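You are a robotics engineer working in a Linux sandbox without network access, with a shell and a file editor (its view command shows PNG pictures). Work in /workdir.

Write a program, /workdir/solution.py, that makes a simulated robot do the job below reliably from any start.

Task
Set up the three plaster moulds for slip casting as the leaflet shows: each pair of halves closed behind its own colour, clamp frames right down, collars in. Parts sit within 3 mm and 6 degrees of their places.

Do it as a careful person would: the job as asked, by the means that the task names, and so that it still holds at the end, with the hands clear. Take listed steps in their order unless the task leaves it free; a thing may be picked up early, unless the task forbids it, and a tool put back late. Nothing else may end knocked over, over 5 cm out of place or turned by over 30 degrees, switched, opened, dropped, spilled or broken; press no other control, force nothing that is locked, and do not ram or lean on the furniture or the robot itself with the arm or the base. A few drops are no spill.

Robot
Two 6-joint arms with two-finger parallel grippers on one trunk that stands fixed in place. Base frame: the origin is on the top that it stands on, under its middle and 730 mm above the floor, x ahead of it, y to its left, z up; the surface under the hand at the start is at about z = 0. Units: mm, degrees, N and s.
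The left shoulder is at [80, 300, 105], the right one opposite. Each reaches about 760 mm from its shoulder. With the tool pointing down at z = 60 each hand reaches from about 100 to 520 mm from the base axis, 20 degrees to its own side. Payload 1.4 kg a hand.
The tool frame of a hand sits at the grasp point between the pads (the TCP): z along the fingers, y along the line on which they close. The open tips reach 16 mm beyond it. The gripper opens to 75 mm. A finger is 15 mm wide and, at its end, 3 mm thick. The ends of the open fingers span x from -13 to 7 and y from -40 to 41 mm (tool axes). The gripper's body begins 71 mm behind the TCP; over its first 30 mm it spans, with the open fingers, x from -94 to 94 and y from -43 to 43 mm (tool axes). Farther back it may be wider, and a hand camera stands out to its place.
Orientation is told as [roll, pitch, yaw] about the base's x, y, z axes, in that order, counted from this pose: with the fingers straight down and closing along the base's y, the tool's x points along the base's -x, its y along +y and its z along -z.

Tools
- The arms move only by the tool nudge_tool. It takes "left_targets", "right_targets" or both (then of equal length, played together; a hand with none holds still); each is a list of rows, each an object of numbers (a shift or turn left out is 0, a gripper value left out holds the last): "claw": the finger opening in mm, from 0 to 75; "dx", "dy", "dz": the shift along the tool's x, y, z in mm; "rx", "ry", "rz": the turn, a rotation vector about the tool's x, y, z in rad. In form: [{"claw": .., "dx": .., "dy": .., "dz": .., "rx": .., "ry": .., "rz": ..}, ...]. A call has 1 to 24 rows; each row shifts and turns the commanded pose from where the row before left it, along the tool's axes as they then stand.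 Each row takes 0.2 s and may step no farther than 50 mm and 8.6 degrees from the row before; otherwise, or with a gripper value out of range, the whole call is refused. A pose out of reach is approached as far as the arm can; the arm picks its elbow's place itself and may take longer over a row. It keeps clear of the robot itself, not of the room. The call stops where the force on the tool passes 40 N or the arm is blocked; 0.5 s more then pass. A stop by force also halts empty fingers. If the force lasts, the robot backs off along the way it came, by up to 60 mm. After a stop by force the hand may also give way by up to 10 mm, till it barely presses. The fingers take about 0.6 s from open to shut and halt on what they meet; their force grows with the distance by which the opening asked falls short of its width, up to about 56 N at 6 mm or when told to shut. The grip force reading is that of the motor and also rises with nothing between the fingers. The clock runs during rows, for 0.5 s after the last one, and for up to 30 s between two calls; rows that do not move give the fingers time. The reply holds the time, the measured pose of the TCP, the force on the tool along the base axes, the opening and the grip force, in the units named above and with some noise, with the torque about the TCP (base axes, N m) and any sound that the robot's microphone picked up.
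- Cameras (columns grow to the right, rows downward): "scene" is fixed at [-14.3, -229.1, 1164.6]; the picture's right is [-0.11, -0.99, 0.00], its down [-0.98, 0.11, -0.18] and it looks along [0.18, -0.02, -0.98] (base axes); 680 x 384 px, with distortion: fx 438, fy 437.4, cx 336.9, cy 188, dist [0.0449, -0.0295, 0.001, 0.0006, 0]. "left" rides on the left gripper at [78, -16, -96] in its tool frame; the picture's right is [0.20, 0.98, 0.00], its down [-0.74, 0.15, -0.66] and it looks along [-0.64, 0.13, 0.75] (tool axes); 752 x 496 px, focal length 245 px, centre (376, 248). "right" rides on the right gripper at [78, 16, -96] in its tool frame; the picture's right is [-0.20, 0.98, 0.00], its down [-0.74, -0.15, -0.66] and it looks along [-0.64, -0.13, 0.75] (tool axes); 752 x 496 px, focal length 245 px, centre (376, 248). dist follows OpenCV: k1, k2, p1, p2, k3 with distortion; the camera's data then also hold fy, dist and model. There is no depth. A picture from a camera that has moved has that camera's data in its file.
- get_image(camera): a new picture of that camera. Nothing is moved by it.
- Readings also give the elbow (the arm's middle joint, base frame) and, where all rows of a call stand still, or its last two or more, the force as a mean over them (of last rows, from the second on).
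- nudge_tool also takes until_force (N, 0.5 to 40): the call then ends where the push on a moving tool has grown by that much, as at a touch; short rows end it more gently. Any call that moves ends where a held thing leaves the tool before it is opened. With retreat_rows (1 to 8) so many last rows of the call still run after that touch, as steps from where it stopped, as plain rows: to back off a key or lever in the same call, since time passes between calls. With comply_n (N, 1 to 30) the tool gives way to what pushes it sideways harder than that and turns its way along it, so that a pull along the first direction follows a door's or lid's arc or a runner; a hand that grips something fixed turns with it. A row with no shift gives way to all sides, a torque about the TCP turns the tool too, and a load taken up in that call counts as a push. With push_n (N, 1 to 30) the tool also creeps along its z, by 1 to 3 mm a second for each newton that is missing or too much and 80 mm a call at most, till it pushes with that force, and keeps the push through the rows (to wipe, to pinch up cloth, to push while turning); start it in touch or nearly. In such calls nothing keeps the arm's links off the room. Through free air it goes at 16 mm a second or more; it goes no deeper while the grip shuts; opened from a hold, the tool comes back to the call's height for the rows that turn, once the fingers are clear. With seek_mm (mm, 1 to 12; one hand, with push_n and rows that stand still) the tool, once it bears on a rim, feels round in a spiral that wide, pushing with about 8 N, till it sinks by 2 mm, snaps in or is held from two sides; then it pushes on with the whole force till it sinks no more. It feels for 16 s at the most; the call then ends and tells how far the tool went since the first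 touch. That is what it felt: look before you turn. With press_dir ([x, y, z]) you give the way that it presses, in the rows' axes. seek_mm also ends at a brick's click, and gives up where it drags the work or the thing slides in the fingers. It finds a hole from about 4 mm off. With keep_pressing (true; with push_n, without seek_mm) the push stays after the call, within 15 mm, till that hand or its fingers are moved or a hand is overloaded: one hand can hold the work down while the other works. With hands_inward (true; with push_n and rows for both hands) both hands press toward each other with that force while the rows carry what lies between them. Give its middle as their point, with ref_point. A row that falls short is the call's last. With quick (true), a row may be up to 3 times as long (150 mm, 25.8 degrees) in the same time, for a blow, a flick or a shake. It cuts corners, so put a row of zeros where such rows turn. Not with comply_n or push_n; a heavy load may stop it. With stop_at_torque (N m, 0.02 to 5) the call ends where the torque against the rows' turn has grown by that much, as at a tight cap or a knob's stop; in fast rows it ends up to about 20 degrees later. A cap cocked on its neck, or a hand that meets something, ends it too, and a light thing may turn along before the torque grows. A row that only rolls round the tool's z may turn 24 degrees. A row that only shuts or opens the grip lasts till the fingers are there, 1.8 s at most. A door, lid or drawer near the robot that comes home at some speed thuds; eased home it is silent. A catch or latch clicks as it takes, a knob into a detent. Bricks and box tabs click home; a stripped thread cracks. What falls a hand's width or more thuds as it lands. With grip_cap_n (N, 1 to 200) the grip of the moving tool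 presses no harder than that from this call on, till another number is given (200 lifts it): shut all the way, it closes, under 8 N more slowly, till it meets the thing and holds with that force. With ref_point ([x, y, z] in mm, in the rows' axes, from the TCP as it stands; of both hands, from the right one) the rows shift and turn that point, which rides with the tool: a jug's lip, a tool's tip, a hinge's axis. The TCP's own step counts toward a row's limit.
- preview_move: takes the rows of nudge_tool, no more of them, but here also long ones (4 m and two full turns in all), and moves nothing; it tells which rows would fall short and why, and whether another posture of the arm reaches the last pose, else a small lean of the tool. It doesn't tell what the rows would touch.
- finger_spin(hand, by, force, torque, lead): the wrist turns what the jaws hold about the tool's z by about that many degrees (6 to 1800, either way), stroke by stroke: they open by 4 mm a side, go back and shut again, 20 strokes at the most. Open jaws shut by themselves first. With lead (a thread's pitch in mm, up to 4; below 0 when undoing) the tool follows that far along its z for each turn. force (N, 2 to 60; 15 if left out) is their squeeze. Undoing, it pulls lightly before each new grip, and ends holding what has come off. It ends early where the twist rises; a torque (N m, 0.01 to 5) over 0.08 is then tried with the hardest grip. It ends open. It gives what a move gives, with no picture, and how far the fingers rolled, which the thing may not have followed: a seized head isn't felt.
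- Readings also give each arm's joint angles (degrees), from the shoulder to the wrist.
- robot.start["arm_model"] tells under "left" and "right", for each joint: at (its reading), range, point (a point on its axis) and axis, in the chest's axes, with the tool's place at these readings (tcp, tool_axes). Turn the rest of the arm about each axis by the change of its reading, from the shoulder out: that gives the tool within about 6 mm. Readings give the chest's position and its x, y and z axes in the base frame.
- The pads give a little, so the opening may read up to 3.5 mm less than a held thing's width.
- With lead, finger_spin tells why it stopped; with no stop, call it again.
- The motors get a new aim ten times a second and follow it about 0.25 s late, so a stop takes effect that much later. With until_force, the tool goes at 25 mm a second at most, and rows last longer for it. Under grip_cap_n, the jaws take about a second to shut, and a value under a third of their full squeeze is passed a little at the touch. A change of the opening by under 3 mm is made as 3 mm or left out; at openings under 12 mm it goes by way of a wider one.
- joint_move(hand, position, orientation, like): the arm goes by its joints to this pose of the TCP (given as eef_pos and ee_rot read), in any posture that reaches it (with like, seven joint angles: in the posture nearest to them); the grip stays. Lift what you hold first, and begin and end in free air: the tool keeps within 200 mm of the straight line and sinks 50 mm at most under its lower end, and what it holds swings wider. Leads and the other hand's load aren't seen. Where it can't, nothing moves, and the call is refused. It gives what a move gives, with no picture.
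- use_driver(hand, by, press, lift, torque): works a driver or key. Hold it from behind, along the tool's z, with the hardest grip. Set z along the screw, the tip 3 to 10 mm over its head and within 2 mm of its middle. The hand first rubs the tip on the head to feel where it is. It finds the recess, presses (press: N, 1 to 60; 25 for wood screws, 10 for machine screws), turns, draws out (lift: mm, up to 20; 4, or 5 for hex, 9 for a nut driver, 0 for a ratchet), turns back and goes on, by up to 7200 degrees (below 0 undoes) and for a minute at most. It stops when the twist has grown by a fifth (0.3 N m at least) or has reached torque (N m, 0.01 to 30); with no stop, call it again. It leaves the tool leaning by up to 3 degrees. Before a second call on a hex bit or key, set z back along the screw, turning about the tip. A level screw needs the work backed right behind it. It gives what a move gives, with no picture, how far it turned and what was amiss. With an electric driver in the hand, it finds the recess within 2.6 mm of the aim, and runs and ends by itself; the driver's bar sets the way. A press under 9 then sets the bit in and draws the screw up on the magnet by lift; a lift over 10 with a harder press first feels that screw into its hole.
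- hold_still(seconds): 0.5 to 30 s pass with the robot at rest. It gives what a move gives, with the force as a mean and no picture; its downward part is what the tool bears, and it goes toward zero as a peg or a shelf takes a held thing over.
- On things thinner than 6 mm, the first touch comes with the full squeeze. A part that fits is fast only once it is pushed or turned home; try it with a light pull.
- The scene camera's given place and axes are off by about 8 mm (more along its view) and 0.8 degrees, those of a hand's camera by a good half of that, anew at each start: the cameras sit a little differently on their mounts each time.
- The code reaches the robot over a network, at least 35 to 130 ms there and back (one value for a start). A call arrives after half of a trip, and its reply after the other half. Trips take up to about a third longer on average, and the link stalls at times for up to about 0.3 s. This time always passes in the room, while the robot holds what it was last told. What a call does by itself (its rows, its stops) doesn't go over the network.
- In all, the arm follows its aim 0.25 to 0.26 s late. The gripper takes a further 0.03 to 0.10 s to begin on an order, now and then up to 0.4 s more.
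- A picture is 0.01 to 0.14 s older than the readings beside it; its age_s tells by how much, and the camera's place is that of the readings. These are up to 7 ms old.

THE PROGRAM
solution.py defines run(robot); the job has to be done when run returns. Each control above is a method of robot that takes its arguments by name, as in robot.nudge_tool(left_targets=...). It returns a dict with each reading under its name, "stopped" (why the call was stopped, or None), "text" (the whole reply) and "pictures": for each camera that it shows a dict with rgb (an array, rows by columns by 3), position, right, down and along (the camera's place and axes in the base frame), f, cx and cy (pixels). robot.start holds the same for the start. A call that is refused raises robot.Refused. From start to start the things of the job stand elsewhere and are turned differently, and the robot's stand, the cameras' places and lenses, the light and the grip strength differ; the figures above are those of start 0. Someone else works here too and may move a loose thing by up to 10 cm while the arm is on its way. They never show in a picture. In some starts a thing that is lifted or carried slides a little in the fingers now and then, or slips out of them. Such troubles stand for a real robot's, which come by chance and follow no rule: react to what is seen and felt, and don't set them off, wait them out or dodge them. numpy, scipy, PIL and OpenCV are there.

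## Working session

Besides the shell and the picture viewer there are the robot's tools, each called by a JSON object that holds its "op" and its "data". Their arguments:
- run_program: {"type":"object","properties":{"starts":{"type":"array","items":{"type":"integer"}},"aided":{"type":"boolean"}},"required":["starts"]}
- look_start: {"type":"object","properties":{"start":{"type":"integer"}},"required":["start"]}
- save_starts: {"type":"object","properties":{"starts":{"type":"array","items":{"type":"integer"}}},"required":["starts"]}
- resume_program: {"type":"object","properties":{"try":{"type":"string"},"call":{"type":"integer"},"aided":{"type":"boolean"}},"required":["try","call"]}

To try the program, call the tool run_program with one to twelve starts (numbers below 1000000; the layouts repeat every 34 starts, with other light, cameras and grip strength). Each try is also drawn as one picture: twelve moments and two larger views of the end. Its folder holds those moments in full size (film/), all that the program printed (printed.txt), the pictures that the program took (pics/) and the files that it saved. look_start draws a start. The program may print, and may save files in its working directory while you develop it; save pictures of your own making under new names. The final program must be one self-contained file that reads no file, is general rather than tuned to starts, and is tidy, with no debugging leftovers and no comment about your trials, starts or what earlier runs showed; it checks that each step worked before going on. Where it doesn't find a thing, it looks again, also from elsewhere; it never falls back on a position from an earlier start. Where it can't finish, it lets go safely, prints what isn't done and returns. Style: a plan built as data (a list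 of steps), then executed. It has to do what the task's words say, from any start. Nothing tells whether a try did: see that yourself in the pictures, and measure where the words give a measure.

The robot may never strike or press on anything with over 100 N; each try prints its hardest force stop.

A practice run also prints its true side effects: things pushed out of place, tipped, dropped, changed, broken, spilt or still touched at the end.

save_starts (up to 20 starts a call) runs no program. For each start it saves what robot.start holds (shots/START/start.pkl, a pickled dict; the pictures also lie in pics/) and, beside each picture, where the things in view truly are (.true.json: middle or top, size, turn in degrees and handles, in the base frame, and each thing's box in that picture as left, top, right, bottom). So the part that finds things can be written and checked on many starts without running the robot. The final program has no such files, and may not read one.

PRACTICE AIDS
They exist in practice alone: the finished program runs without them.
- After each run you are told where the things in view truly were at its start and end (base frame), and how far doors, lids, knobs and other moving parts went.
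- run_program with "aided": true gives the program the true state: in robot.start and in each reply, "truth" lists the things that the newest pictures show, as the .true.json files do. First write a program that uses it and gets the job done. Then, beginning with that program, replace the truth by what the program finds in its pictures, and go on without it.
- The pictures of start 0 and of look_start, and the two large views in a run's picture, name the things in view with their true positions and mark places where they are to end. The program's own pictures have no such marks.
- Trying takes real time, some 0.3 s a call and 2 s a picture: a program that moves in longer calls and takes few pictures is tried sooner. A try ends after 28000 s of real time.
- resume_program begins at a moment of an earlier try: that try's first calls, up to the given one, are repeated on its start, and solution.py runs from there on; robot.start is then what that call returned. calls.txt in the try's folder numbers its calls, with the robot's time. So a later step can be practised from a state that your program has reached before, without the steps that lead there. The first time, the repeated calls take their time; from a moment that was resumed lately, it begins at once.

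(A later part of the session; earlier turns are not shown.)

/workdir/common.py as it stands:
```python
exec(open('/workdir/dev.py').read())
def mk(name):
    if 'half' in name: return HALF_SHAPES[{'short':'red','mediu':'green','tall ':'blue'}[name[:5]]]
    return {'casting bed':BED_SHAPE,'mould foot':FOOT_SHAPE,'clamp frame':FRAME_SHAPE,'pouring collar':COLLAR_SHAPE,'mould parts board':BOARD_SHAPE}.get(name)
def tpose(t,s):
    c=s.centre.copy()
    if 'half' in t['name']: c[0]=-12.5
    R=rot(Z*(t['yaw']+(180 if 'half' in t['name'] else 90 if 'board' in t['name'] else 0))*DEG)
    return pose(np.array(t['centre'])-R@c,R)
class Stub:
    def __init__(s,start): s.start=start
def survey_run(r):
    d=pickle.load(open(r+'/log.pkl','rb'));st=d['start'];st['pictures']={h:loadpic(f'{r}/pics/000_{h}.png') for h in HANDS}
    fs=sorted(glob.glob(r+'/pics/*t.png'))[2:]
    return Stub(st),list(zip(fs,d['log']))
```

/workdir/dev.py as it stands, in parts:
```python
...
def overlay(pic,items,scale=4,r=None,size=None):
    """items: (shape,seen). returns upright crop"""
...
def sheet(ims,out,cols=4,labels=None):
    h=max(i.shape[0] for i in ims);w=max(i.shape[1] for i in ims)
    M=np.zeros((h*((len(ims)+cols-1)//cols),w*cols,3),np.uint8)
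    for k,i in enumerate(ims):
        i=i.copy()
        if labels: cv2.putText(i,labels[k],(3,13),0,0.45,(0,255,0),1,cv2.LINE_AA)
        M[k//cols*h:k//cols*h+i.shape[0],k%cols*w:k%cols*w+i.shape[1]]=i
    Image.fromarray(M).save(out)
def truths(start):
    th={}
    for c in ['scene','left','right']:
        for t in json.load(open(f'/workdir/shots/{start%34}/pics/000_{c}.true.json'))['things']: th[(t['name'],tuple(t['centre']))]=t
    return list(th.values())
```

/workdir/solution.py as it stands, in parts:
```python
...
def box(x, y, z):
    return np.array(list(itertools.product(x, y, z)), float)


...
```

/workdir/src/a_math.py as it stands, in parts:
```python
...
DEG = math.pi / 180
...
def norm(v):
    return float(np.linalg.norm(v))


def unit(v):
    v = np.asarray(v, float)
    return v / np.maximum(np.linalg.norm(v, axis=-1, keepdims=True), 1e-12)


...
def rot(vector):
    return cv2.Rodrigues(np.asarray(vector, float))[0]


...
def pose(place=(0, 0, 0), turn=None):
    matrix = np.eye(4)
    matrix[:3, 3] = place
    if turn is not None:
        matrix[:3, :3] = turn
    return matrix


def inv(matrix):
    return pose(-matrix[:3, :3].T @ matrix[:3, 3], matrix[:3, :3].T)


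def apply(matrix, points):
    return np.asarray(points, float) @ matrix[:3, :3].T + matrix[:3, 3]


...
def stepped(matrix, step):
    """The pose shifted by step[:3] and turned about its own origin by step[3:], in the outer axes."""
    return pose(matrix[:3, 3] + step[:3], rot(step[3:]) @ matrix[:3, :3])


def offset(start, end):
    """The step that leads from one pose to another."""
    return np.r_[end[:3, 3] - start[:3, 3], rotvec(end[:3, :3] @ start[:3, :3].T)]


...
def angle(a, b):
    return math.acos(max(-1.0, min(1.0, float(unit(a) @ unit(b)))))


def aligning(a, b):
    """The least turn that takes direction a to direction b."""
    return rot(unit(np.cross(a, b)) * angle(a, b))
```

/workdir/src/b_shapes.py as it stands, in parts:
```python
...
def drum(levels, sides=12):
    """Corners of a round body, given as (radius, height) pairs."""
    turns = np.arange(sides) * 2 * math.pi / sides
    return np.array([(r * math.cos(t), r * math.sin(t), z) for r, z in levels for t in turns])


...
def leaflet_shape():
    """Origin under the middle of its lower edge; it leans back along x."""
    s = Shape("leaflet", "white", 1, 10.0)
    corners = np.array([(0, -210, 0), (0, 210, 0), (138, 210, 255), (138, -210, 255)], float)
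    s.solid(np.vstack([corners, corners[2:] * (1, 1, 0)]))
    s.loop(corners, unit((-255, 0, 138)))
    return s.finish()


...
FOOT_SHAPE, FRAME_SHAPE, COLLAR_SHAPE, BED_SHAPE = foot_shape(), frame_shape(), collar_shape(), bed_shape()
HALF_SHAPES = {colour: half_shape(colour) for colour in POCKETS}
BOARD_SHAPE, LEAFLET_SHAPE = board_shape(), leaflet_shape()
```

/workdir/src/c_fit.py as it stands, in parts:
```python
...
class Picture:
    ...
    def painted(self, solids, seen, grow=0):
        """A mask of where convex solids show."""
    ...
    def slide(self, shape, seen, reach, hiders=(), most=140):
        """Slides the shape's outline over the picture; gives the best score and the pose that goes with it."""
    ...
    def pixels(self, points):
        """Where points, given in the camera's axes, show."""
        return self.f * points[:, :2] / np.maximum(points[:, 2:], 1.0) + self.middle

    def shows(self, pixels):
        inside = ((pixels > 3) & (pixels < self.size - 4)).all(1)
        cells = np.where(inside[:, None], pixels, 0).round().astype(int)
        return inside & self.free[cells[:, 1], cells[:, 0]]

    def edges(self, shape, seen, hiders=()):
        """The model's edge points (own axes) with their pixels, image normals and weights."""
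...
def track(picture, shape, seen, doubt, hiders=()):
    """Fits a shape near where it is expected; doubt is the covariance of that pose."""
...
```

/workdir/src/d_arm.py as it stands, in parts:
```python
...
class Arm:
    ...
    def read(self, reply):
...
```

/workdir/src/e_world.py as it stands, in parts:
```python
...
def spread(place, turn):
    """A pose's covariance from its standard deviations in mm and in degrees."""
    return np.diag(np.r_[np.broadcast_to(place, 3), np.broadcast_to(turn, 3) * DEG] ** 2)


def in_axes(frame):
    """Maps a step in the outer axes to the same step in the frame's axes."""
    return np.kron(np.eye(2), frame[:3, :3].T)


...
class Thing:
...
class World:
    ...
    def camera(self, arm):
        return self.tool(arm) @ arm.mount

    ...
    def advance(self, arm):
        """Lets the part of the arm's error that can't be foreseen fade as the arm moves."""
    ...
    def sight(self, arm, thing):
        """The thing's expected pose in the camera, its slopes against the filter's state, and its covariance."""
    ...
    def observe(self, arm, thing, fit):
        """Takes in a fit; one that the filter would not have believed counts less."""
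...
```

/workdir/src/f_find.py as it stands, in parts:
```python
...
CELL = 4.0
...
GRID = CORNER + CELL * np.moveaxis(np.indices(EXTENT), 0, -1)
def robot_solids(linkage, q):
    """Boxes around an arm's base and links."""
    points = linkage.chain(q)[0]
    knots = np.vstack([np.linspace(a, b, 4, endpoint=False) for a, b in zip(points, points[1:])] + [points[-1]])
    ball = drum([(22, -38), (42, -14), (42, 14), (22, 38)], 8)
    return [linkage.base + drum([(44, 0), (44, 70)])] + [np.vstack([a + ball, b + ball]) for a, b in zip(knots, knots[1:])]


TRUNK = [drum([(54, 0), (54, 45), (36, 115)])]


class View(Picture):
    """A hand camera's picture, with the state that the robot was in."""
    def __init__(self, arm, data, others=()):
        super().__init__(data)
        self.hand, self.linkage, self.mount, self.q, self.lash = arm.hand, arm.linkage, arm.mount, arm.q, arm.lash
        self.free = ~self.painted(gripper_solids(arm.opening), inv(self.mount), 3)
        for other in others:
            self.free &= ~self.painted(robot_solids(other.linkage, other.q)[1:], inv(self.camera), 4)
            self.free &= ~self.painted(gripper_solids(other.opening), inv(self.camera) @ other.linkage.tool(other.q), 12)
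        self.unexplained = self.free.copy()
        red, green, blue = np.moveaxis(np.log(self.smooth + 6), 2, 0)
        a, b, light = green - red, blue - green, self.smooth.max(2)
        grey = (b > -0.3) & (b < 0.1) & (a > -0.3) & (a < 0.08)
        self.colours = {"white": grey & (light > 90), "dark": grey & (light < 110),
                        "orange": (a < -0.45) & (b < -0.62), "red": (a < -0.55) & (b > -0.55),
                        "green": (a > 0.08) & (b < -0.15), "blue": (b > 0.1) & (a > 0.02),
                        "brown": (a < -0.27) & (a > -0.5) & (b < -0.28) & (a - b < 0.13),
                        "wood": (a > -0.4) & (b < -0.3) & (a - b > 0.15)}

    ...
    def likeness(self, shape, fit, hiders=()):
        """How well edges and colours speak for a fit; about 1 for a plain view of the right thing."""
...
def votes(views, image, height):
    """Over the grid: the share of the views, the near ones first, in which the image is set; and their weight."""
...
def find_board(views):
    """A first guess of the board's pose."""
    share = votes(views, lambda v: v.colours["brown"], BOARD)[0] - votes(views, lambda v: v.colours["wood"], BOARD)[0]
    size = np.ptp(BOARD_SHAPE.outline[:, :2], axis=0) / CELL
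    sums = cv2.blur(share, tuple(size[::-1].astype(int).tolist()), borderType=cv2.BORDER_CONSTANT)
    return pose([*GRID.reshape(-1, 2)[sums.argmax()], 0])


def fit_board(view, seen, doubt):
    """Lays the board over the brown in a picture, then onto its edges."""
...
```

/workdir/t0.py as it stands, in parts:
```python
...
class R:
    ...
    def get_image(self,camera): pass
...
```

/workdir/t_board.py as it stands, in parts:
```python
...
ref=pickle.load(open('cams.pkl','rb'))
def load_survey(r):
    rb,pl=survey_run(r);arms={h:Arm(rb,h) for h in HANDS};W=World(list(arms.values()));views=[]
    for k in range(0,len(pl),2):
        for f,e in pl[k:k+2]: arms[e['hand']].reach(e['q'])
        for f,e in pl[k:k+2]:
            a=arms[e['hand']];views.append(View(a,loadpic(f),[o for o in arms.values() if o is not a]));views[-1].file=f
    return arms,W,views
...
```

```bash
cd /workdir && cat >> src/f_find.py <<'E'


def in_front(view, shape, place, things):
    """Those of the things that may hide a part of the shape, with their poses in the camera."""
    back = inv(view.camera)
    aim = apply(back @ place, shape.centre)
    hiders = []
    for thing in things:
        other = apply(back, thing.centre)
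        gap = norm(other - aim * np.clip(other @ aim / (aim @ aim), 0, 1))
        if thing.shape is not BOARD_SHAPE and not thing.lost and gap < shape.radius + thing.shape.radius:
            hiders.append((thing.shape, back @ thing.pose))
    return hiders


def resting(shape, up, yaw, spot, ground, anchor=None):
    """The pose of a shape that rests on level ground, one of its axes up and its anchor over the spot."""
    turn = rot(Z * yaw) @ aligning(up, Z)
    middle = turn @ (shape.centre if anchor is None else anchor)
    return pose([spot[0] - middle[0], spot[1] - middle[1], ground - (shape.outline @ turn[2]).min()], turn)


def on_board(board, points):
    """How far inside the board's outline the points lie."""
    return (BOARD_SHAPE.outline.max(0)[:2] - np.abs(apply(inv(board), points)[..., :2])).min(-1)


def clearest(views, spot, radius):
    """The views in the order of how well they show a place."""
    def worth(view):
        there = apply(inv(view.camera), spot + drum([(radius, -10), (radius, 20)], 8))
        return (view.shows(view.pixels(there)) & (there[:, 2] > 20)).mean() ** 3 / max(180, norm(there.mean(0)))
    return sorted((view for view in views if worth(view) > 1 / 1500), key=worth, reverse=True)


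@dataclass
class Guess:
    shape: Shape
    pose: np.ndarray
    doubt: np.ndarray
    scores: list = field(default_factory=list)

    def weigh(self, view, things):
        """Fits the guess to one more view."""
        seen, axes = inv(view.camera) @ self.pose, in_axes(view.camera)
        own, hiders = axes @ self.doubt @ axes.T, in_front(view, self.shape, self.pose, things)
        blur = spread(2 + norm(seen[:3, 3]) / 100, 1.5)
        fit = track(view, self.shape, seen, own + blur, hiders)
        self.scores.append(view.likeness(self.shape, fit, hiders))
        if fit.support > 0.5:
            gain = own @ np.linalg.inv(np.eye(6) + fit.info @ (own + blur))
            self.pose = stepped(self.pose, axes.T @ gain @ (fit.pull - fit.info @ offset(fit.seen, seen)))
            self.doubt = axes.T @ (own - gain @ fit.info @ own) @ axes

    @property
    def score(self):
        return sum(self.scores) / (len(self.scores) + 0.5)


def identify(views, spot, colour, shapes, board, things):
    """The likeliest thing at a spot where a colour shows: every way to lie is tried, the best in several views."""
    views = clearest(views, spot, 40)[:5]
    ground = BOARD * np.clip(0.5 + on_board(board, spot) / 60, 0, 1)
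    guesses = []
    for view in views[:2]:
        back, near = inv(view.camera), in_front(view, FOOT_SHAPE, pose(spot), things)
        for shape in shapes:
            anchor = next((c.mean(0) for name, c, _ in shape.patches if name == colour), None)
            for up in shape.ups:
                step = (4 if shape is BED_SHAPE else 12) * DEG
                yaws = np.arange(0, 2 * math.pi / (len(shape.twins) if up[2] > 0.99 else 1) - 1e-6, step)
                reach = 4 + 26 * view.f / max(100, apply(back, spot)[2])
                tries = [view.slide(shape, back @ resting(shape, up, yaw, spot, ground, anchor), reach, near)
                         for yaw in yaws]
                scores = np.array([score for score, _ in tries])
                peaks = np.flatnonzero((scores >= np.roll(scores, 1)) & (scores >= np.roll(scores, -1)))
                for i in peaks[np.argsort(-scores[peaks])][:3]:
                    guesses.append((scores[i] * math.sqrt(shape.radius), view, shape, view.camera @ tries[i][1]))
    tried = []
    for _, view, shape, place in sorted(guesses, key=lambda g: -g[0])[:24]:
        tried.append((Guess(shape, place, spread((7, 7, 5), 3 if shape is BED_SHAPE else 6)), view))
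        tried[-1][0].weigh(view, things)
    finalists = sorted(tried, key=lambda t: -t[0].score)[:8]
    for guess, first in finalists:
        guess.scores.clear()
        for view in sorted(views, key=lambda v: v is first):
            guess.weigh(view, things)
    return sorted((guess for guess, _ in finalists), key=lambda g: -g.score)


KINDS = {"green": [BED_SHAPE], "blue": [BED_SHAPE], "white": [FOOT_SHAPE, *HALF_SHAPES.values()],
         "orange": [FRAME_SHAPE], "dark": [COLLAR_SHAPE]}


def seeds(views, colour, things):
    """Spots where the views agree on a colour that no known thing accounts for, the clearest first."""
    height, size, least = {"white": (24, 12, 0.25), "orange": (17, 20, 0.08), "dark": (22, 11, 0.25)}.get(
        colour, (24, 7, 0.1))
    for view in views:
        view.unexplained = view.free & ~view.painted(TRUNK, inv(view.camera), 4)
        for thing in things:
            if thing.shape is not BOARD_SHAPE and not thing.lost:
                view.unexplained &= ~view.painted(thing.shape.corners, inv(view.camera) @ thing.pose, 3)
    share = cv2.GaussianBlur(votes(views, lambda v: v.colours[colour], height)[0], (0, 0), size / CELL)
    peaks = (share == cv2.dilate(share, np.ones((11, 11), np.uint8))) & (share > least)
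    return [(np.r_[GRID[peaks][i], height], share[peaks][i]) for i in np.argsort(-share[peaks])]
E
cat > t_find.py <<'E'
exec(open('t_board.py').read().split("if __name__")[0])
def calib(W,views):
    for v in views: v.camera=W.camera(v)
    B=W.add(BOARD_SHAPE,find_board(views),spread((25,25,0.1),(0.05,0.05,2)))
    for rep in range(2):
      for v in views:
        W.advance(v);seen,_,d=W.sight(v,B);ft=fit_board(v,seen,d) if rep==0 else track(v,BOARD_SHAPE,seen,2*d)
        if ft.support>0.5 and ft.length>20: W.observe(v,B,ft)
        v.camera=W.camera(v)
    return B
if __name__=='__main__':
  ims=[]
  for r in sorted(glob.glob('runs/009*')):
    st=int(r.split('start')[1]);t0=time.time();arms,W,views=load_survey(r);B=calib(W,views)
    err=np.array([offset(v.camera,c[2]) for v,c in zip(views,ref[st]['cams'])])
    print(st,(np.linalg.norm(err[:,3:],axis=1)/DEG).round(1).tolist())
    im=np.zeros((200,420,3))
    for c,h,col in [('white',24,(255,255,255)),('orange',17,(255,128,0)),('dark',22,(160,0,255)),('green',24,(0,400,0)),('blue',24,(0,100,500)),('red',24,(255,0,0)),('brown',9,(40,30,20))]:
        im+=votes(views,lambda v:v.colours[c],h)[0][...,None]*col
    ims.append(im.clip(0,255).astype(np.uint8)[::-1,::-1])
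  sheet([cv2.resize(i,None,fx=1.25,fy=1.25) for i in ims],'v/a.png',3)
E
export OMP_NUM_THREADS=1 OPENBLAS_NUM_THREADS=1; python t_find.py
```

```text
102 [0.7, 0.7, 0.5, 0.6, 1.0, 0.6, 0.8, 0.7, 0.6, 0.4, 0.5, 0.5, 0.5, 0.6, 0.4, 0.5, 0.8, 1.8, 0.8, 1.1, 0.6, 0.7]
104 [0.3, 0.7, 0.9, 1.0, 0.1, 0.4, 0.7, 0.5, 0.3, 0.4, 0.5, 1.6, 0.1, 0.3, 1.5, 0.2, 0.6, 0.3, 1.0, 0.6, 1.0, 1.4]
105 [0.2, 0.7, 0.3, 1.4, 0.5, 1.6, 0.4, 1.2, 0.3, 0.9, 0.3, 0.8, 0.2, 0.7, 0.2, 0.1, 0.1, 0.3, 0.1, 0.2, 0.2, 0.2]
108 [2.0, 1.3, 1.3, 0.7, 1.3, 0.6, 1.5, 0.8, 1.6, 1.1, 1.3, 0.4, 1.5, 0.8, 1.9, 0.8, 1.3, 0.4, 1.1, 0.7, 2.5, 1.5]
110 [1.2, 0.9, 1.1, 0.6, 0.9, 0.4, 1.0, 0.3, 0.9, 0.4, 0.5, 0.4, 1.5, 0.5, 1.2, 0.4, 0.7, 0.3, 0.5, 0.4, 1.0, 0.3]
112 [1.2, 1.5, 0.9, 1.0, 0.5, 0.8, 0.5, 0.8, 0.8, 1.3, 0.7, 1.2, 0.3, 1.3, 0.8, 0.9, 0.3, 0.6, 0.9, 0.6, 1.4, 1.2]
116 [1.6, 0.8, 1.4, 0.4, 1.0, 0.7, 0.4, 0.9, 0.8, 1.1, 1.5, 1.0, 1.3, 1.4, 0.9, 1.2, 0.7, 1.0, 1.0, 1.4, 1.6, 0.3]
119 [0.4, 1.9, 0.5, 1.4, 1.1, 1.3, 1.3, 0.6, 1.1, 0.9, 0.9, 1.4, 0.6, 0.6, 0.6, 1.4, 0.6, 1.0, 0.6, 1.0, 0.5, 1.7]
121 [1.9, 1.2, 1.3, 0.8, 1.0, 0.2, 0.6, 0.6, 1.5, 0.7, 2.0, 1.4, 1.6, 0.3, 1.0, 1.0, 1.2, 0.3, 1.2, 0.5, 1.2, 1.0]
123 [0.3, 1.4, 0.3, 0.6, 0.2, 1.0, 0.4, 0.7, 0.3, 0.7, 0.3, 0.9, 0.4, 0.5, 0.3, 0.5, 0.2, 0.5, 0.3, 0.5, 0.6, 0.4]
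129 [1.0, 1.8, 0.1, 1.2, 2.0, 1.3, 2.1, 1.2, 1.7, 1.1, 0.9, 0.6, 2.1, 1.4, 2.3, 0.6, 2.1, 1.2, 2.5, 0.7, 1.6, 1.4]
132 [0.8, 0.9, 1.7, 1.0, 1.4, 0.8, 1.3, 1.3, 1.3, 1.0, 1.1, 1.3, 0.7, 1.1, 0.8, 1.7, 0.7, 0.9, 0.9, 1.8, 0.6, 1.4]
```

View /workdir/v/a.png

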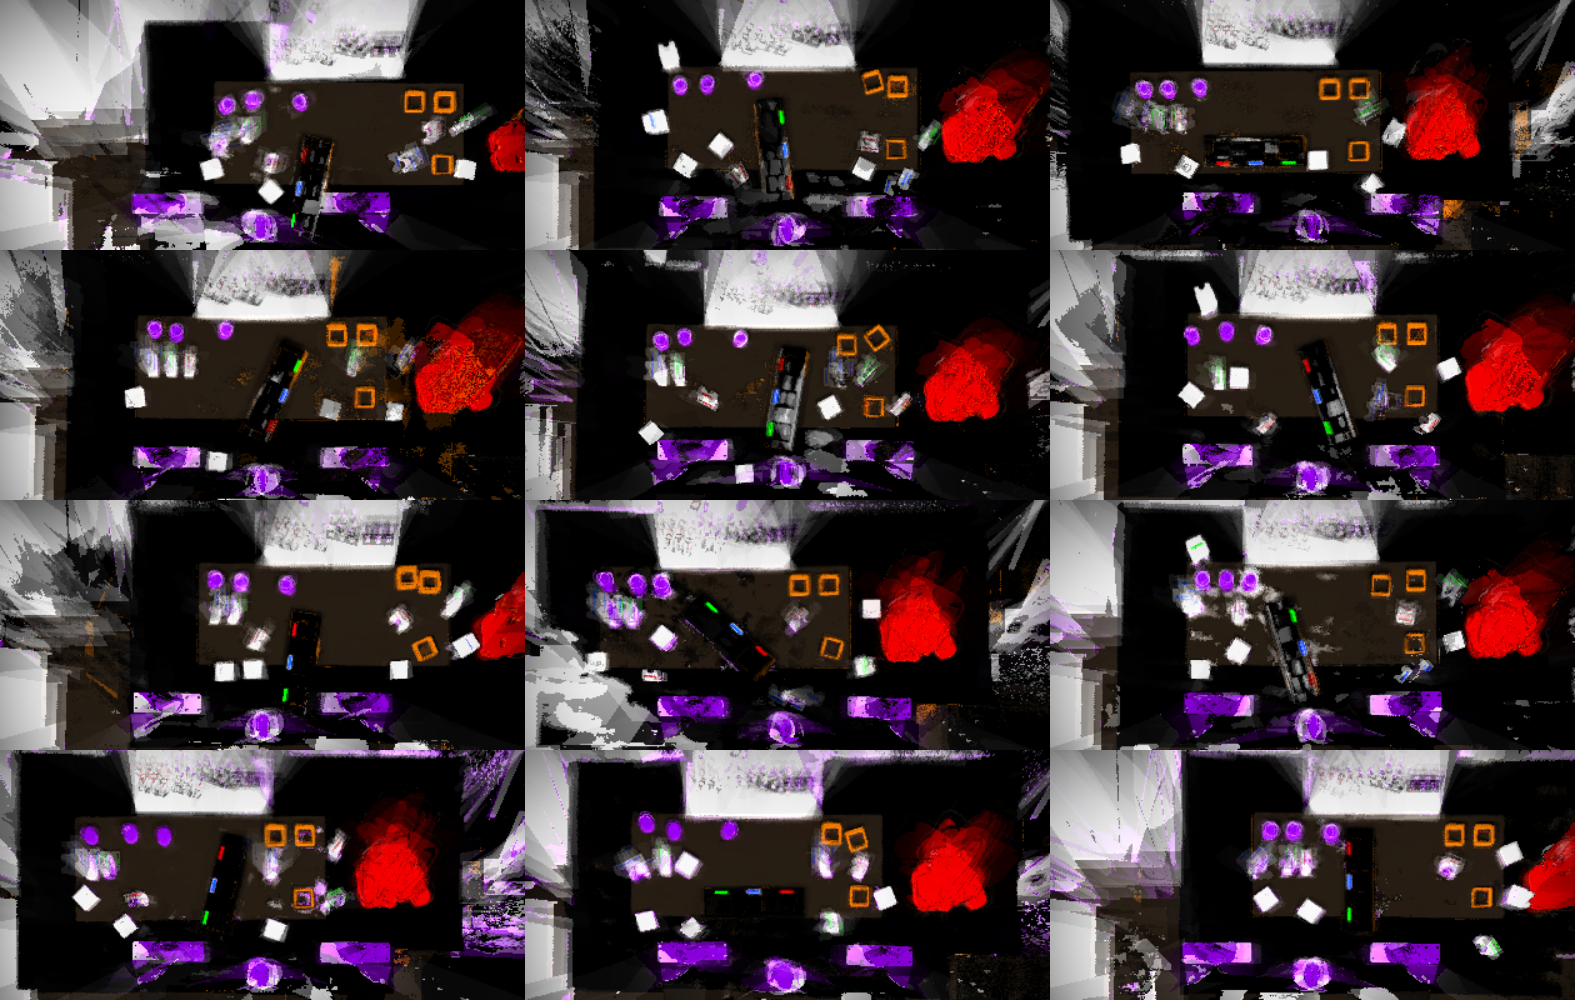

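```bash
cd /workdir && cat > t_leaf.py <<'E'
exec(open('t_find.py').read().split("if __name__=='__main__':\n  ims")[0])
ims=[]
for r in sorted(glob.glob('runs/009*'))[:12]:
    st=int(r.split('start')[1]);arms,W,views=load_survey(r);B=calib(W,views)
    g=Guess(LEAFLET_SHAPE,B.pose@pose([190,0,0]),spread((15,10,5),(.5,6,1)))
    for v in clearest(views,g.pose[:3,3]+[60,0,100],60)[:8]: g.weigh(v,[])
    print(st,offset(np.eye(4),inv(B.pose)@g.pose)*[1,1,1,57,57,57])
    if st in(104,123):
        for k in (2,3,14,18,19,20):
            v=views[k];im=v.rgb.copy()
            for sol,T in((LEAFLET_SHAPE.corners,g.pose),(TRUNK+[np.vstack([drum([(20,100)]),drum([(20,350)])+[-75,0,0]])],np.eye(4)),([box((24,96),(s*200,s*400),(0,3)) for s in(-1,1)],np.eye(4)),([robot_solids(a.linkage,a.q)[0] for a in arms.values()],np.eye(4))):
                m=v.painted(sol,inv(v.camera)@T).astype(np.uint8);cv2.drawContours(im,cv2.findContours(m,1,1)[0],-1,(0,255,255),1)
            ims.append(cv2.resize(im[::-1,::-1],None,fx=.7,fy=.7,interpolation=cv2.INTER_AREA))
sheet(ims,'v/a.png',3)
E
export OMP_NUM_THREADS=1 OPENBLAS_NUM_THREADS=1; python t_leaf.py
```

```text
102 [183.34   5.68  11.04  -0.19   1.47   0.94]
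104 [170.86  17.45   7.21   0.17   1.92   0.31]
105 [198.03 -39.36   6.91   0.17   0.92  -0.18]
108 [173.26   1.57   3.4    0.03   2.49   0.3 ]
110 [167.28  -5.54   6.75  -0.05   1.42   0.11]
112 [174.34  15.39   2.38  -0.08   1.16  -0.28]
116 [176.69 -13.37   1.52   0.     0.47  -0.53]
119 [172.15  -3.09   3.82  -0.03   1.11   0.26]
121 [173.31  -0.69   2.52  -0.06  -0.27   0.16]
123 [188.42  -4.12   5.2    0.01   1.18  -0.38]
129 [169.19   4.52   5.46  -0.22   0.94   0.31]
132 [180.55  14.86   2.65  -0.06   1.21  -0.33]
```

View /workdir/v/a.png

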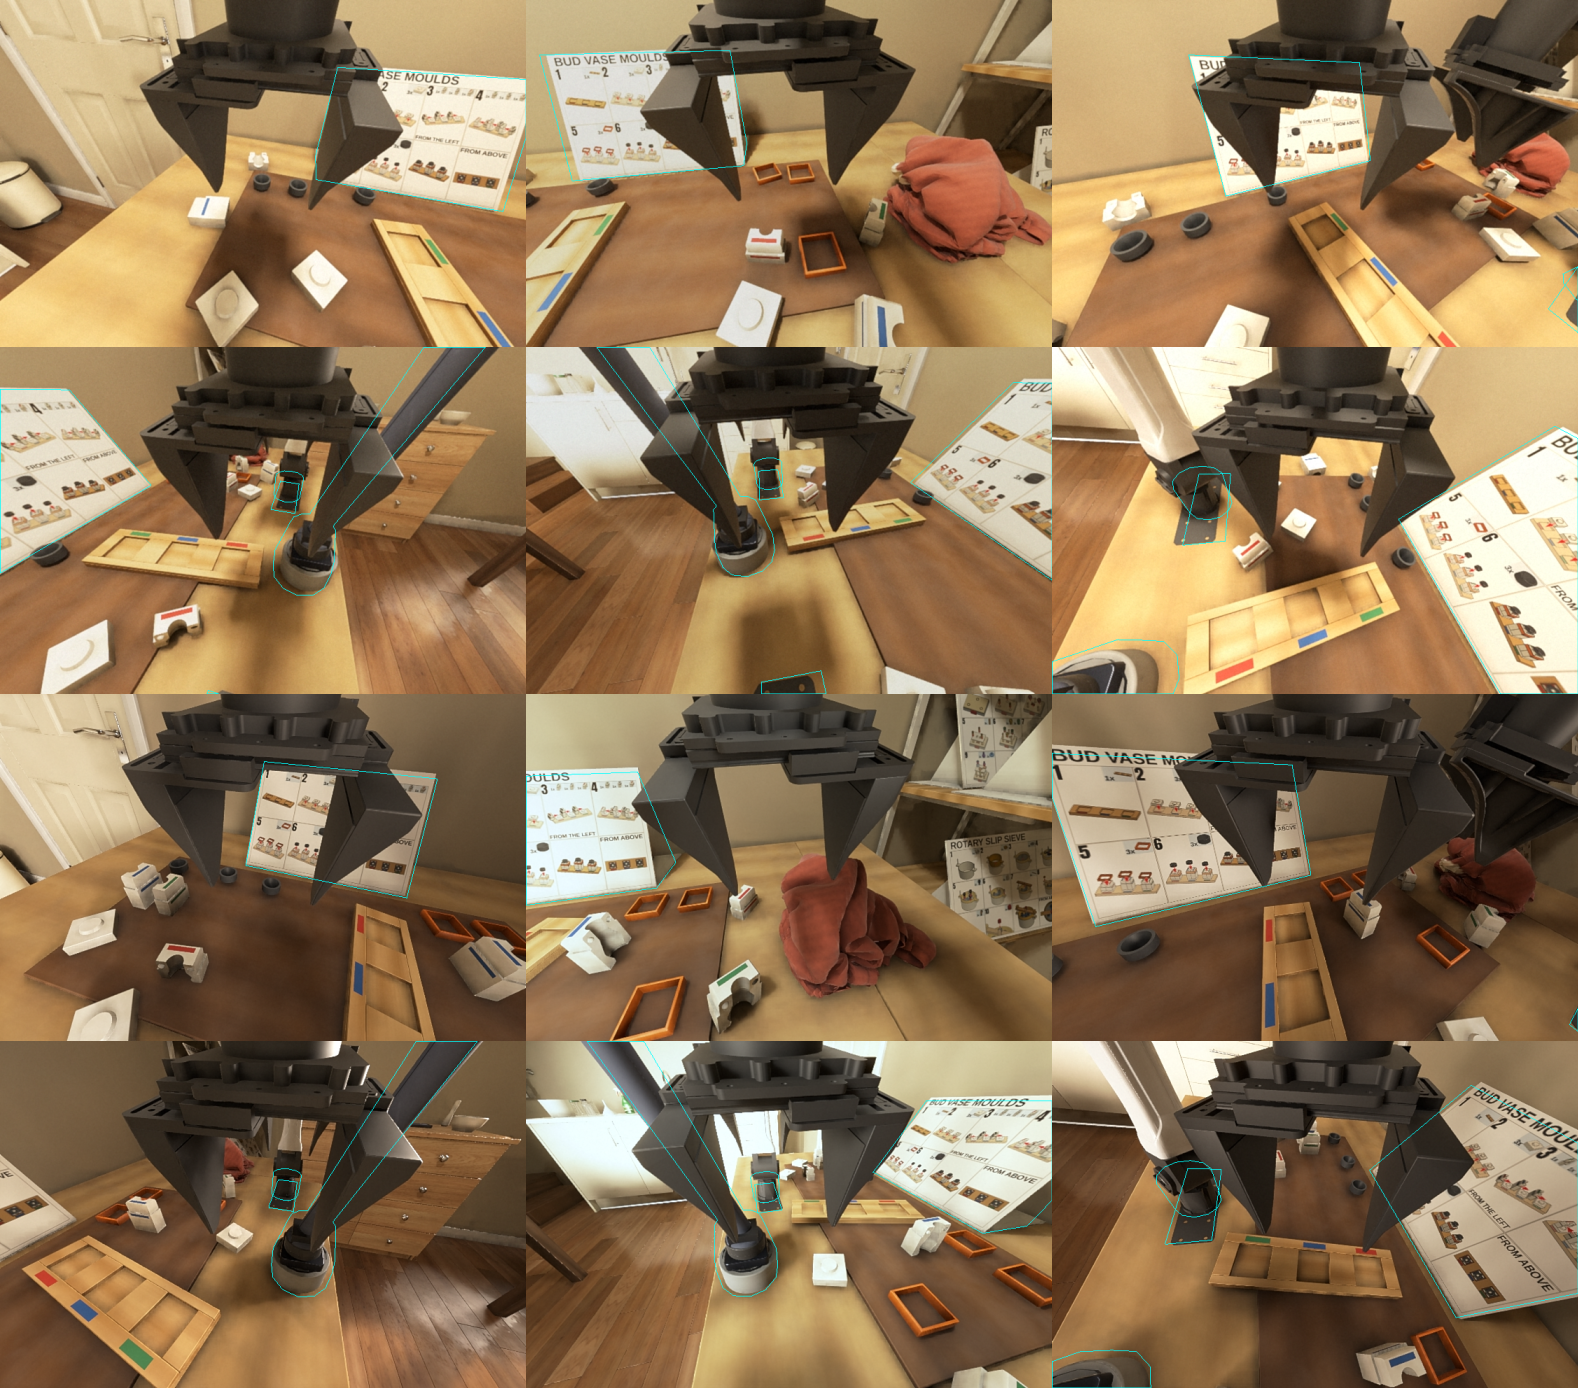

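```bash
cd /workdir && python - <<'E'
s=open('/workdir/src/b_shapes.py').read()
s=s.replace("(138, 210, 255), (138, -210, 255)","(146, 210, 272), (146, -210, 272)").replace("unit((-255, 0, 138))","unit((-272, 0, 146))")
open('/workdir/src/b_shapes.py','w').write(s)
s=open('/workdir/src/f_find.py').read()
s=s.replace('''TRUNK = [drum([(54, 0), (54, 45), (36, 115)])]
''','''MAST = [drum([(22, z)]) - X * (z - 100) / 4.5 for z in range(100, 500, 50)]
TRUNK = [drum([(52, 0), (52, 40), (36, 115)])] + [np.vstack(pair) for pair in zip(MAST, MAST[1:])]
''')
s=s.replace('''    return [linkage.base + drum([(44, 0), (44, 70)])] + [np.vstack([a + ball, b + ball]) for a, b in zip(knots, knots[1:])]
''','''    return [np.vstack([a + ball, b + ball]) for a, b in zip(knots, knots[1:])]


def base_solids(linkage):
    return [linkage.base + drum([(46, 0), (46, 130)]), linkage.base + box((-38, 38), (-102, 102), (0, 5))]
''').replace("Boxes around an arm's base and links.","Solids around an arm's links.").replace("robot_solids(other.linkage, other.q)[1:]","robot_solids(other.linkage, other.q)")
s=s[:s.index('def seeds(')]
s+='''WANTED = {BED_SHAPE: 1, FOOT_SHAPE: 3, FRAME_SHAPE: 3, COLLAR_SHAPE: 3, **dict.fromkeys(HALF_SHAPES.values(), 2)}
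SURE, POSSIBLE = 0.55, 0.3


class Sight:
    """Takes pictures, finds things in them and keeps the world up to date."""

    def __init__(self, robot, world):
        self.robot, self.world = robot, world
        self.board = self.leaflet = None
        self.fixtures = TRUNK + [solid for arm in world.arms for solid in base_solids(arm.linkage)]

    def snap(self, arm):
        view = View(arm, self.robot.get_image(camera=arm.hand)["pictures"][arm.hand],
                    [other for other in self.world.arms if other is not arm])
        view.camera = self.world.camera(view)
        return view

    def settle(self, views):
        """Finds the board and the leaflet, and by the board the errors of the arms."""
        world = self.world
        self.board = world.add(BOARD_SHAPE, find_board(views), spread((25, 25, 0.1), (0.05, 0.05, 2)))
        for view in views:
            world.advance(view)
            seen, _, doubt = world.sight(view, self.board)
            fit = fit_board(view, seen, doubt)
            if fit.support > 0.5 and fit.length > 20:
                world.observe(view, self.board, fit)
        for view in views:
            self.follow(view)
        guess = Guess(LEAFLET_SHAPE, self.board.pose @ pose(175 * X), spread((12, 25, 3), (0.3, 3, 1)))
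        for view in clearest(views, apply(guess.pose, LEAFLET_SHAPE.centre), 60)[:8]:
            guess.weigh(view, [])
        self.leaflet = world.add(LEAFLET_SHAPE, guess.pose, spread(1, 0.1))

    def follow(self, view, first=(), hiders=()):
        """Fits the known things to a view; gives the fits of those that should show in it."""
        world, fits = self.world, {}
        world.advance(view)
        view.camera = world.camera(view)
        for thing in sorted(world.things, key=lambda t: (t not in first, t.shape.radius < 100,
                                                         norm(t.centre - view.camera[:3, 3]))):
            if thing.lost or thing is self.leaflet or norm(thing.centre - view.camera[:3, 3]) > 380 + thing.shape.radius:
                continue
            seen, _, doubt = world.sight(view, thing)
            near = [*in_front(view, thing.shape, thing.pose, set(world.things) - {thing}), *hiders]
            if view.edges(thing.shape, seen, near)[3].sum() < 25:
                continue
            fits[thing] = fit = track(view, thing.shape, seen, doubt, near)
            if fit.support > 0.6:
                world.observe(view, thing, fit)
                view.camera = world.camera(view)
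        return fits

    def seeds(self, views, colour):
        """Spots where the views agree on a colour that no known thing accounts for, the clearest first."""
        height, size, least = {"white": (24, 12, 0.25), "orange": (17, 20, 0.08), "dark": (22, 11, 0.25)}.get(
            colour, (24, 7, 0.1))
        share = cv2.GaussianBlur(votes(views, lambda v: v.colours[colour], height)[0], (0, 0), size / CELL)
        peaks = (share == cv2.dilate(share, np.ones((11, 11), np.uint8))) & (share > least)
        spots = np.column_stack([GRID[peaks], np.full(peaks.sum(), height)])[np.argsort(-share[peaks])]
        return [spot for spot in spots if spot[0] > -45 and on_board(self.board.pose, spot) > -330]

    def account(self, views, things):
        for view in views:
            back = inv(view.camera)
            view.unexplained = view.free & ~view.painted(
                self.fixtures + [apply(t.pose, corners) for t in things for corners in t.shape.corners
                                 if t is not self.board and not t.lost], back, 3)

    def discover(self, views, wanted):
        """Guesses for the things that are wanted (a count for each shape), the surest first."""
        found = []
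        for colour, shapes in KINDS.items():
            shapes, tried = [shape for shape in shapes if wanted.get(shape)], []
            while len(tried) < 24 and any(sum(g.shape is s and g.score > SURE for g in found) < wanted[s] for s in shapes):
                things = self.world.things + [Thing(g.shape, g.pose, None) for g in found if g.score > POSSIBLE]
                self.account(views, things)
                spot = next((s for s in self.seeds(views, colour) if all(norm(s - t) > 20 for t in tried)), None)
                if spot is None:
                    break
                tried.append(spot)
                found += identify(views, spot, colour, shapes, self.board.pose, things)[:1]
        return sorted(found, key=lambda g: -g.score)
'''
s=s.replace("[COLLAR_SHAPE]}\n\n\nWANTED","[COLLAR_SHAPE]}\nWANTED")
s=s.replace('''    return sorted((guess for guess, _ in finalists), key=lambda g: -g.score)''','''    return sorted((guess for guess, _ in finalists), key=lambda g: -g.score)''')
open('/workdir/src/f_find.py','w').write(s)
E
cat > t_find.py <<'E'
exec(open('t_board.py').read().split("if __name__")[0])
SH={'bed':'B','foot':'F','frame':'C','collar':'P','red half':'S','green half':'M','blue half':'T'}
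def desc(shape,T):
    c=apply(T,shape.centre);up=T[2,:3];return '%s(%d,%d,%d t%d)'%(SH.get(shape.name,shape.name),*c,angle(up,Z)/DEG)
def match(st,shape,T):
    c=apply(T,shape.centre);th=[t for t in truths(st) if mk(t['name']) not in(None,BOARD_SHAPE)]
    t=min(th,key=lambda t:norm(t['centre']-c))
    if norm(t['centre']-c)>40: return '?'
    ok=mk(t['name']) is shape and abs(t['tilt']-angle(T[2,:3],Z)/DEG)<8
    if ok and t['tilt']<20 and shape is not COLLAR_SHAPE: ok=min(norm(offset(tpose(t,shape)@w,T)[5:]) for w in shape.twins)<10*DEG
    return '' if ok else 'X'
if __name__=='__main__':
  for r in sorted(glob.glob('runs/009*'))[int(sys.argv[1])::2]:
    st=int(r.split('start')[1]);t0=time.time();arms,W,views=load_survey(r);S=Sight(None,W)
    for v in views: v.camera=W.camera(v)
    S.settle(views);t1=time.time();found=S.discover(views,WANTED)
    print(st,'%.0f+%.0fs'%(t1-t0,time.time()-t1),' '.join('%s%s%.2f'%(SH[g.shape.name] if not match(st,g.shape,g.pose) else desc(g.shape,g.pose),match(st,g.shape,g.pose),g.score) for g in found),flush=True)
E
export OMP_NUM_THREADS=1 OPENBLAS_NUM_THREADS=1; (python t_find.py 0 > o0.txt 2>&1 & python t_find.py 1 > o1.txt 2>&1; wait; cat o0.txt o1.txt)
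```

```text
102 6+33s P1.27 F1.24 T1.22 M1.19 P1.16 P1.15 T1.13 C1.10 S1.08 F1.07 S1.04 C1.01 T0.94 B0.94 C0.85 M0.76 F(496,-80,5 t11)?0.26 M(-14,368,31 t87)?0.22 S(509,-373,-9 t90)?0.21 T(608,424,39 t90)?0.20 M(191,349,39 t92)?0.20 S(517,437,-1 t89)?0.18 F(575,-53,10 t4)?0.17 M(192,-606,-4 t75)X0.15 T(253,410,16 t101)?0.12 T(299,451,31 t90)?0.07 F(600,-147,11 t0)?0.07 F(627,-400,11 t0)?0.06 S(681,-6,23 t92)?0.03 F(615,-324,11 t0)?0.00 T(376,449,-6 t90)?-0.11
105 5+30s C1.61 F1.39 M1.24 F1.21 F1.20 B1.16 P1.08 C0.97 M0.97 P0.89 S(125,-189,16 t89)?0.89 S0.88 P0.85 C0.79 T0.72 M(340,546,39 t1)X0.65 S(58,844,51 t12)?0.50 M(530,-15,60 t18)?0.44 S(-11,814,30 t89)?0.43 S(116,817,31 t76)?0.38 M(510,208,34 t85)?0.34 S(538,305,34 t77)?0.33 M(202,831,30 t76)?0.24 S(547,-44,26 t90)?0.23 T(573,62,55 t84)?0.23 S(675,4,13 t90)?0.08 M(659,813,35 t90)?0.08 M(664,317,37 t90)?0.08 F(715,304,11 t0)?0.06 F(611,248,11 t0)?0.00 C(46,-443,8 t0)?-0.44
110 8+43s S1.72 P1.39 C1.38 M1.33 B1.29 P1.26 F1.26 M1.21 P1.06 C1.04 C1.01 T(316,-174,41 t0)?0.95 F0.92 T0.73 F0.69 S0.46 S(509,233,20 t97)?0.42 T(-29,749,20 t100)?0.25 M(569,218,50 t0)?0.11 S(73,-198,37 t93)?0.09 T(730,428,19 t90)?0.01 S(548,684,42 t89)?-0.02 M(664,302,-6 t117)?-0.05 T(11,-67,-8 t83)?-0.07 M(365,789,28 t92)?-0.16 S(418,132,25 t90)X-0.18 T(93,-89,36 t90)?-0.34
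116 7+30s F1.48 C1.31 B1.31 F1.14 S1.14 S1.14 P1.12 F1.08 P1.06 M1.04 C1.03 P0.95 M0.95 T0.90 T0.87 C0.85 S(534,-396,30 t87)?0.40 T(586,-64,41 t83)?0.27 T(674,456,30 t89)?0.26
121 7+30s S1.60 C1.47 T1.46 M1.38 P1.37 B1.29 P1.29 F1.23 C1.18 S1.05 F0.99 F0.98 C0.97 P0.93 M0.85 T0.84 S(448,647,15 t90)?0.25 T(478,165,53 t84)?0.17 S(724,293,30 t90)?0.06 T(367,96,-1 t101)?0.03 T(727,418,38 t90)?-0.04 M(387,198,6 t86)?-0.04 T(690,-338,6 t105)?-0.16
129 5+22s M1.83 F1.38 P1.34 F1.20 C1.20 S1.12 B1.10 F1.08 M1.04 T1.02 P0.98 P0.97 T0.96 C0.81 S0.67 C0.65 M(114,779,24 t90)?0.42 T(-2,763,16 t92)?0.31 M(391,760,34 t90)?0.27 T(711,-237,32 t89)?-0.09 T(726,448,27 t90)?-0.12
104 7+18s P1.32 C1.30 P1.27 C1.23 S1.14 B1.12 S1.08 T1.06 F1.06 C0.97 F0.96 F0.94 M0.88 M0.79 P0.79 T0.78 M(608,650,25 t90)?0.08
108 5+30s P1.51 C1.47 M1.45 M1.38 B1.35 P1.32 S1.31 C1.24 F1.24 T1.23 F1.15 P1.15 C0.99 F0.84 T0.67 S0.60 M(533,-33,32 t13)?0.39 S(546,65,34 t92)?0.34 M(550,43,48 t94)?0.32 T(657,713,8 t89)?0.22 M(548,-77,15 t91)?0.20 T(550,124,16 t97)?0.19 S(601,675,4 t89)?0.19 F(576,127,11 t0)?0.13 M(621,653,39 t89)?0.12 F(584,155,11 t0)?0.10 F(628,115,11 t0)?0.06 F(640,-4,11 t0)?0.00 C(677,-233,24 t0)?-0.03
112 5+28s M1.61 C1.56 S1.49 P1.48 P1.47 M1.30 B1.23 T1.19 F1.18 F1.17 C1.09 C1.05 P1.00 T0.92 F0.91 S0.89 S(-39,726,29 t90)?0.39 S(601,650,32 t90)?0.24 T(733,496,-11 t90)?-0.08 T(720,411,-22 t113)?-0.10 M(692,482,6 t94)?-0.17
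119 7+42s M1.41 P1.37 M1.36 T1.35 T1.22 B1.20 F1.18 C1.16 F1.14 C1.08 S0.93 P0.88 C0.86 P0.76 S0.74 S(524,333,35 t87)?0.57 F0.51 S(469,836,16 t90)?0.38 M(540,380,23 t87)?0.37 S(377,806,26 t90)?0.27 S(521,21,33 t94)?0.25 T(627,387,20 t86)?0.07 M(546,851,49 t0)?0.05 S(616,352,13 t89)?0.03 M(723,506,12 t96)?0.02 F(672,348,11 t0)?0.00 T(669,17,6 t90)?-0.06 T(716,708,48 t86)?-0.09 T(317,727,44 t102)?-0.13 M(8,632,9 t89)?-0.23 M(61,509,38 t90)?-0.25 C(36,-441,3 t0)?-0.56
123 7+42s P1.67 C1.61 T1.47 S1.38 P1.36 F1.32 C1.27 F(141,-40,16 t7)?1.24 M(232,-236,33 t9)?1.20 B1.18 T1.18 F1.12 P1.04 S1.03 C1.00 S(337,521,50 t0)X0.87 S(87,842,47 t91)?0.42 T(-77,795,17 t102)?0.36 S(22,827,27 t89)?0.36 S(357,825,18 t99)?0.36 S(670,820,31 t89)?0.33 S(541,23,33 t88)?0.28 M(413,844,15 t92)?0.27 T(569,345,23 t109)?0.20 S(588,382,-7 t91)?0.14 M(564,824,0 t89)?0.02 F(616,332,11 t0)?0.00 S(712,-452,-5 t115)?-0.08 T(698,523,0 t103)?-0.10 T(725,-268,-10 t114)?-0.12 S(717,-273,5 t90)?-0.17
132 5+26s C1.44 M1.39 F1.35 S1.28 F1.28 M1.19 S1.18 P1.16 P1.15 B1.13 P1.08 T1.06 C0.97 F0.95 T0.86 C0.82 T(541,-339,43 t21)?0.46 T(556,-384,34 t22)?0.34 S(676,481,40 t90)?0.30 M(558,-49,21 t90)?0.27 M(712,-515,25 t90)?0.25 M(494,499,22 t89)?0.24 T(607,455,2 t89)?0.16 T(420,465,4 t90)?-0.03 T(738,403,-14 t108)?-0.11
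```

```bash
cd /workdir && cat > t_dbg.py <<'E'
exec(open('t_find.py').read().split("if __name__=='__main__':\n  for r")[0])
ims=[];lab=[]
for st,spot in [(105,(340,546)),(123,(337,521)),(102,(170,-659)),(110,None),(119,None)]:
    arms,W,views=load_survey(f'runs/009_start{st}');S=Sight(None,W)
    for v in views: v.camera=W.camera(v)
    S.settle(views);found=S.discover(views,{k:v for k,v in WANTED.items() if k.colour in('white','wood')})
    if spot is None:
        g=min((g for g in found if match(st,g.shape,g.pose)==''),key=lambda g:g.score)
    else: g=min(found,key=lambda g:norm(g.pose[:2,3]-spot))
    spot=np.r_[spot,24] if spot else apply(g.pose,g.shape.centre)
    print(st,desc(g.shape,g.pose),np.round(g.scores,2),[desc(g.shape,g.pose) for g in found if norm(g.pose[:3,3]-spot)<120])
    for v in clearest(views,spot,40)[:5]:
        if norm(g.pose[:3,3]-spot)>60: g=Guess(FOOT_SHAPE,pose(spot-[0,0,20]),None)
        ims.append(overlay(v,[(g.shape,inv(v.camera)@g.pose)],r=60,size=300));lab.append(v.file[-13:])
    while len(ims)%5: ims.append(ims[-1]*0);lab.append('')
sheet(ims,'v/a.png',5,lab)
E
export OMP_NUM_THREADS=1 OPENBLAS_NUM_THREADS=1; python t_dbg.py
```

```text
105 M(340,546,39 t1) [0.29 0.81 0.65 1.41 0.4 ] ['M(325,473,39 t0)', 'M(340,546,39 t1)']
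123 S(337,521,50 t0) [0.   1.46 1.15 0.98 1.18] ['T(336,545,47 t0)', 'F(244,564,22 t1)', 'S(337,521,50 t0)']
102 M(192,-606,-4 t75) [-0.11  0.46 -0.06  0.45  0.06] ['M(192,-606,-4 t75)']
110 S(219,-367,29 t12) [ 0.28  1.33 -1.37  0.46  1.83] ['S(219,-367,29 t12)']
119 F(191,610,17 t14) [0.65 0.74 0.4 ] ['F(191,610,17 t14)']
```

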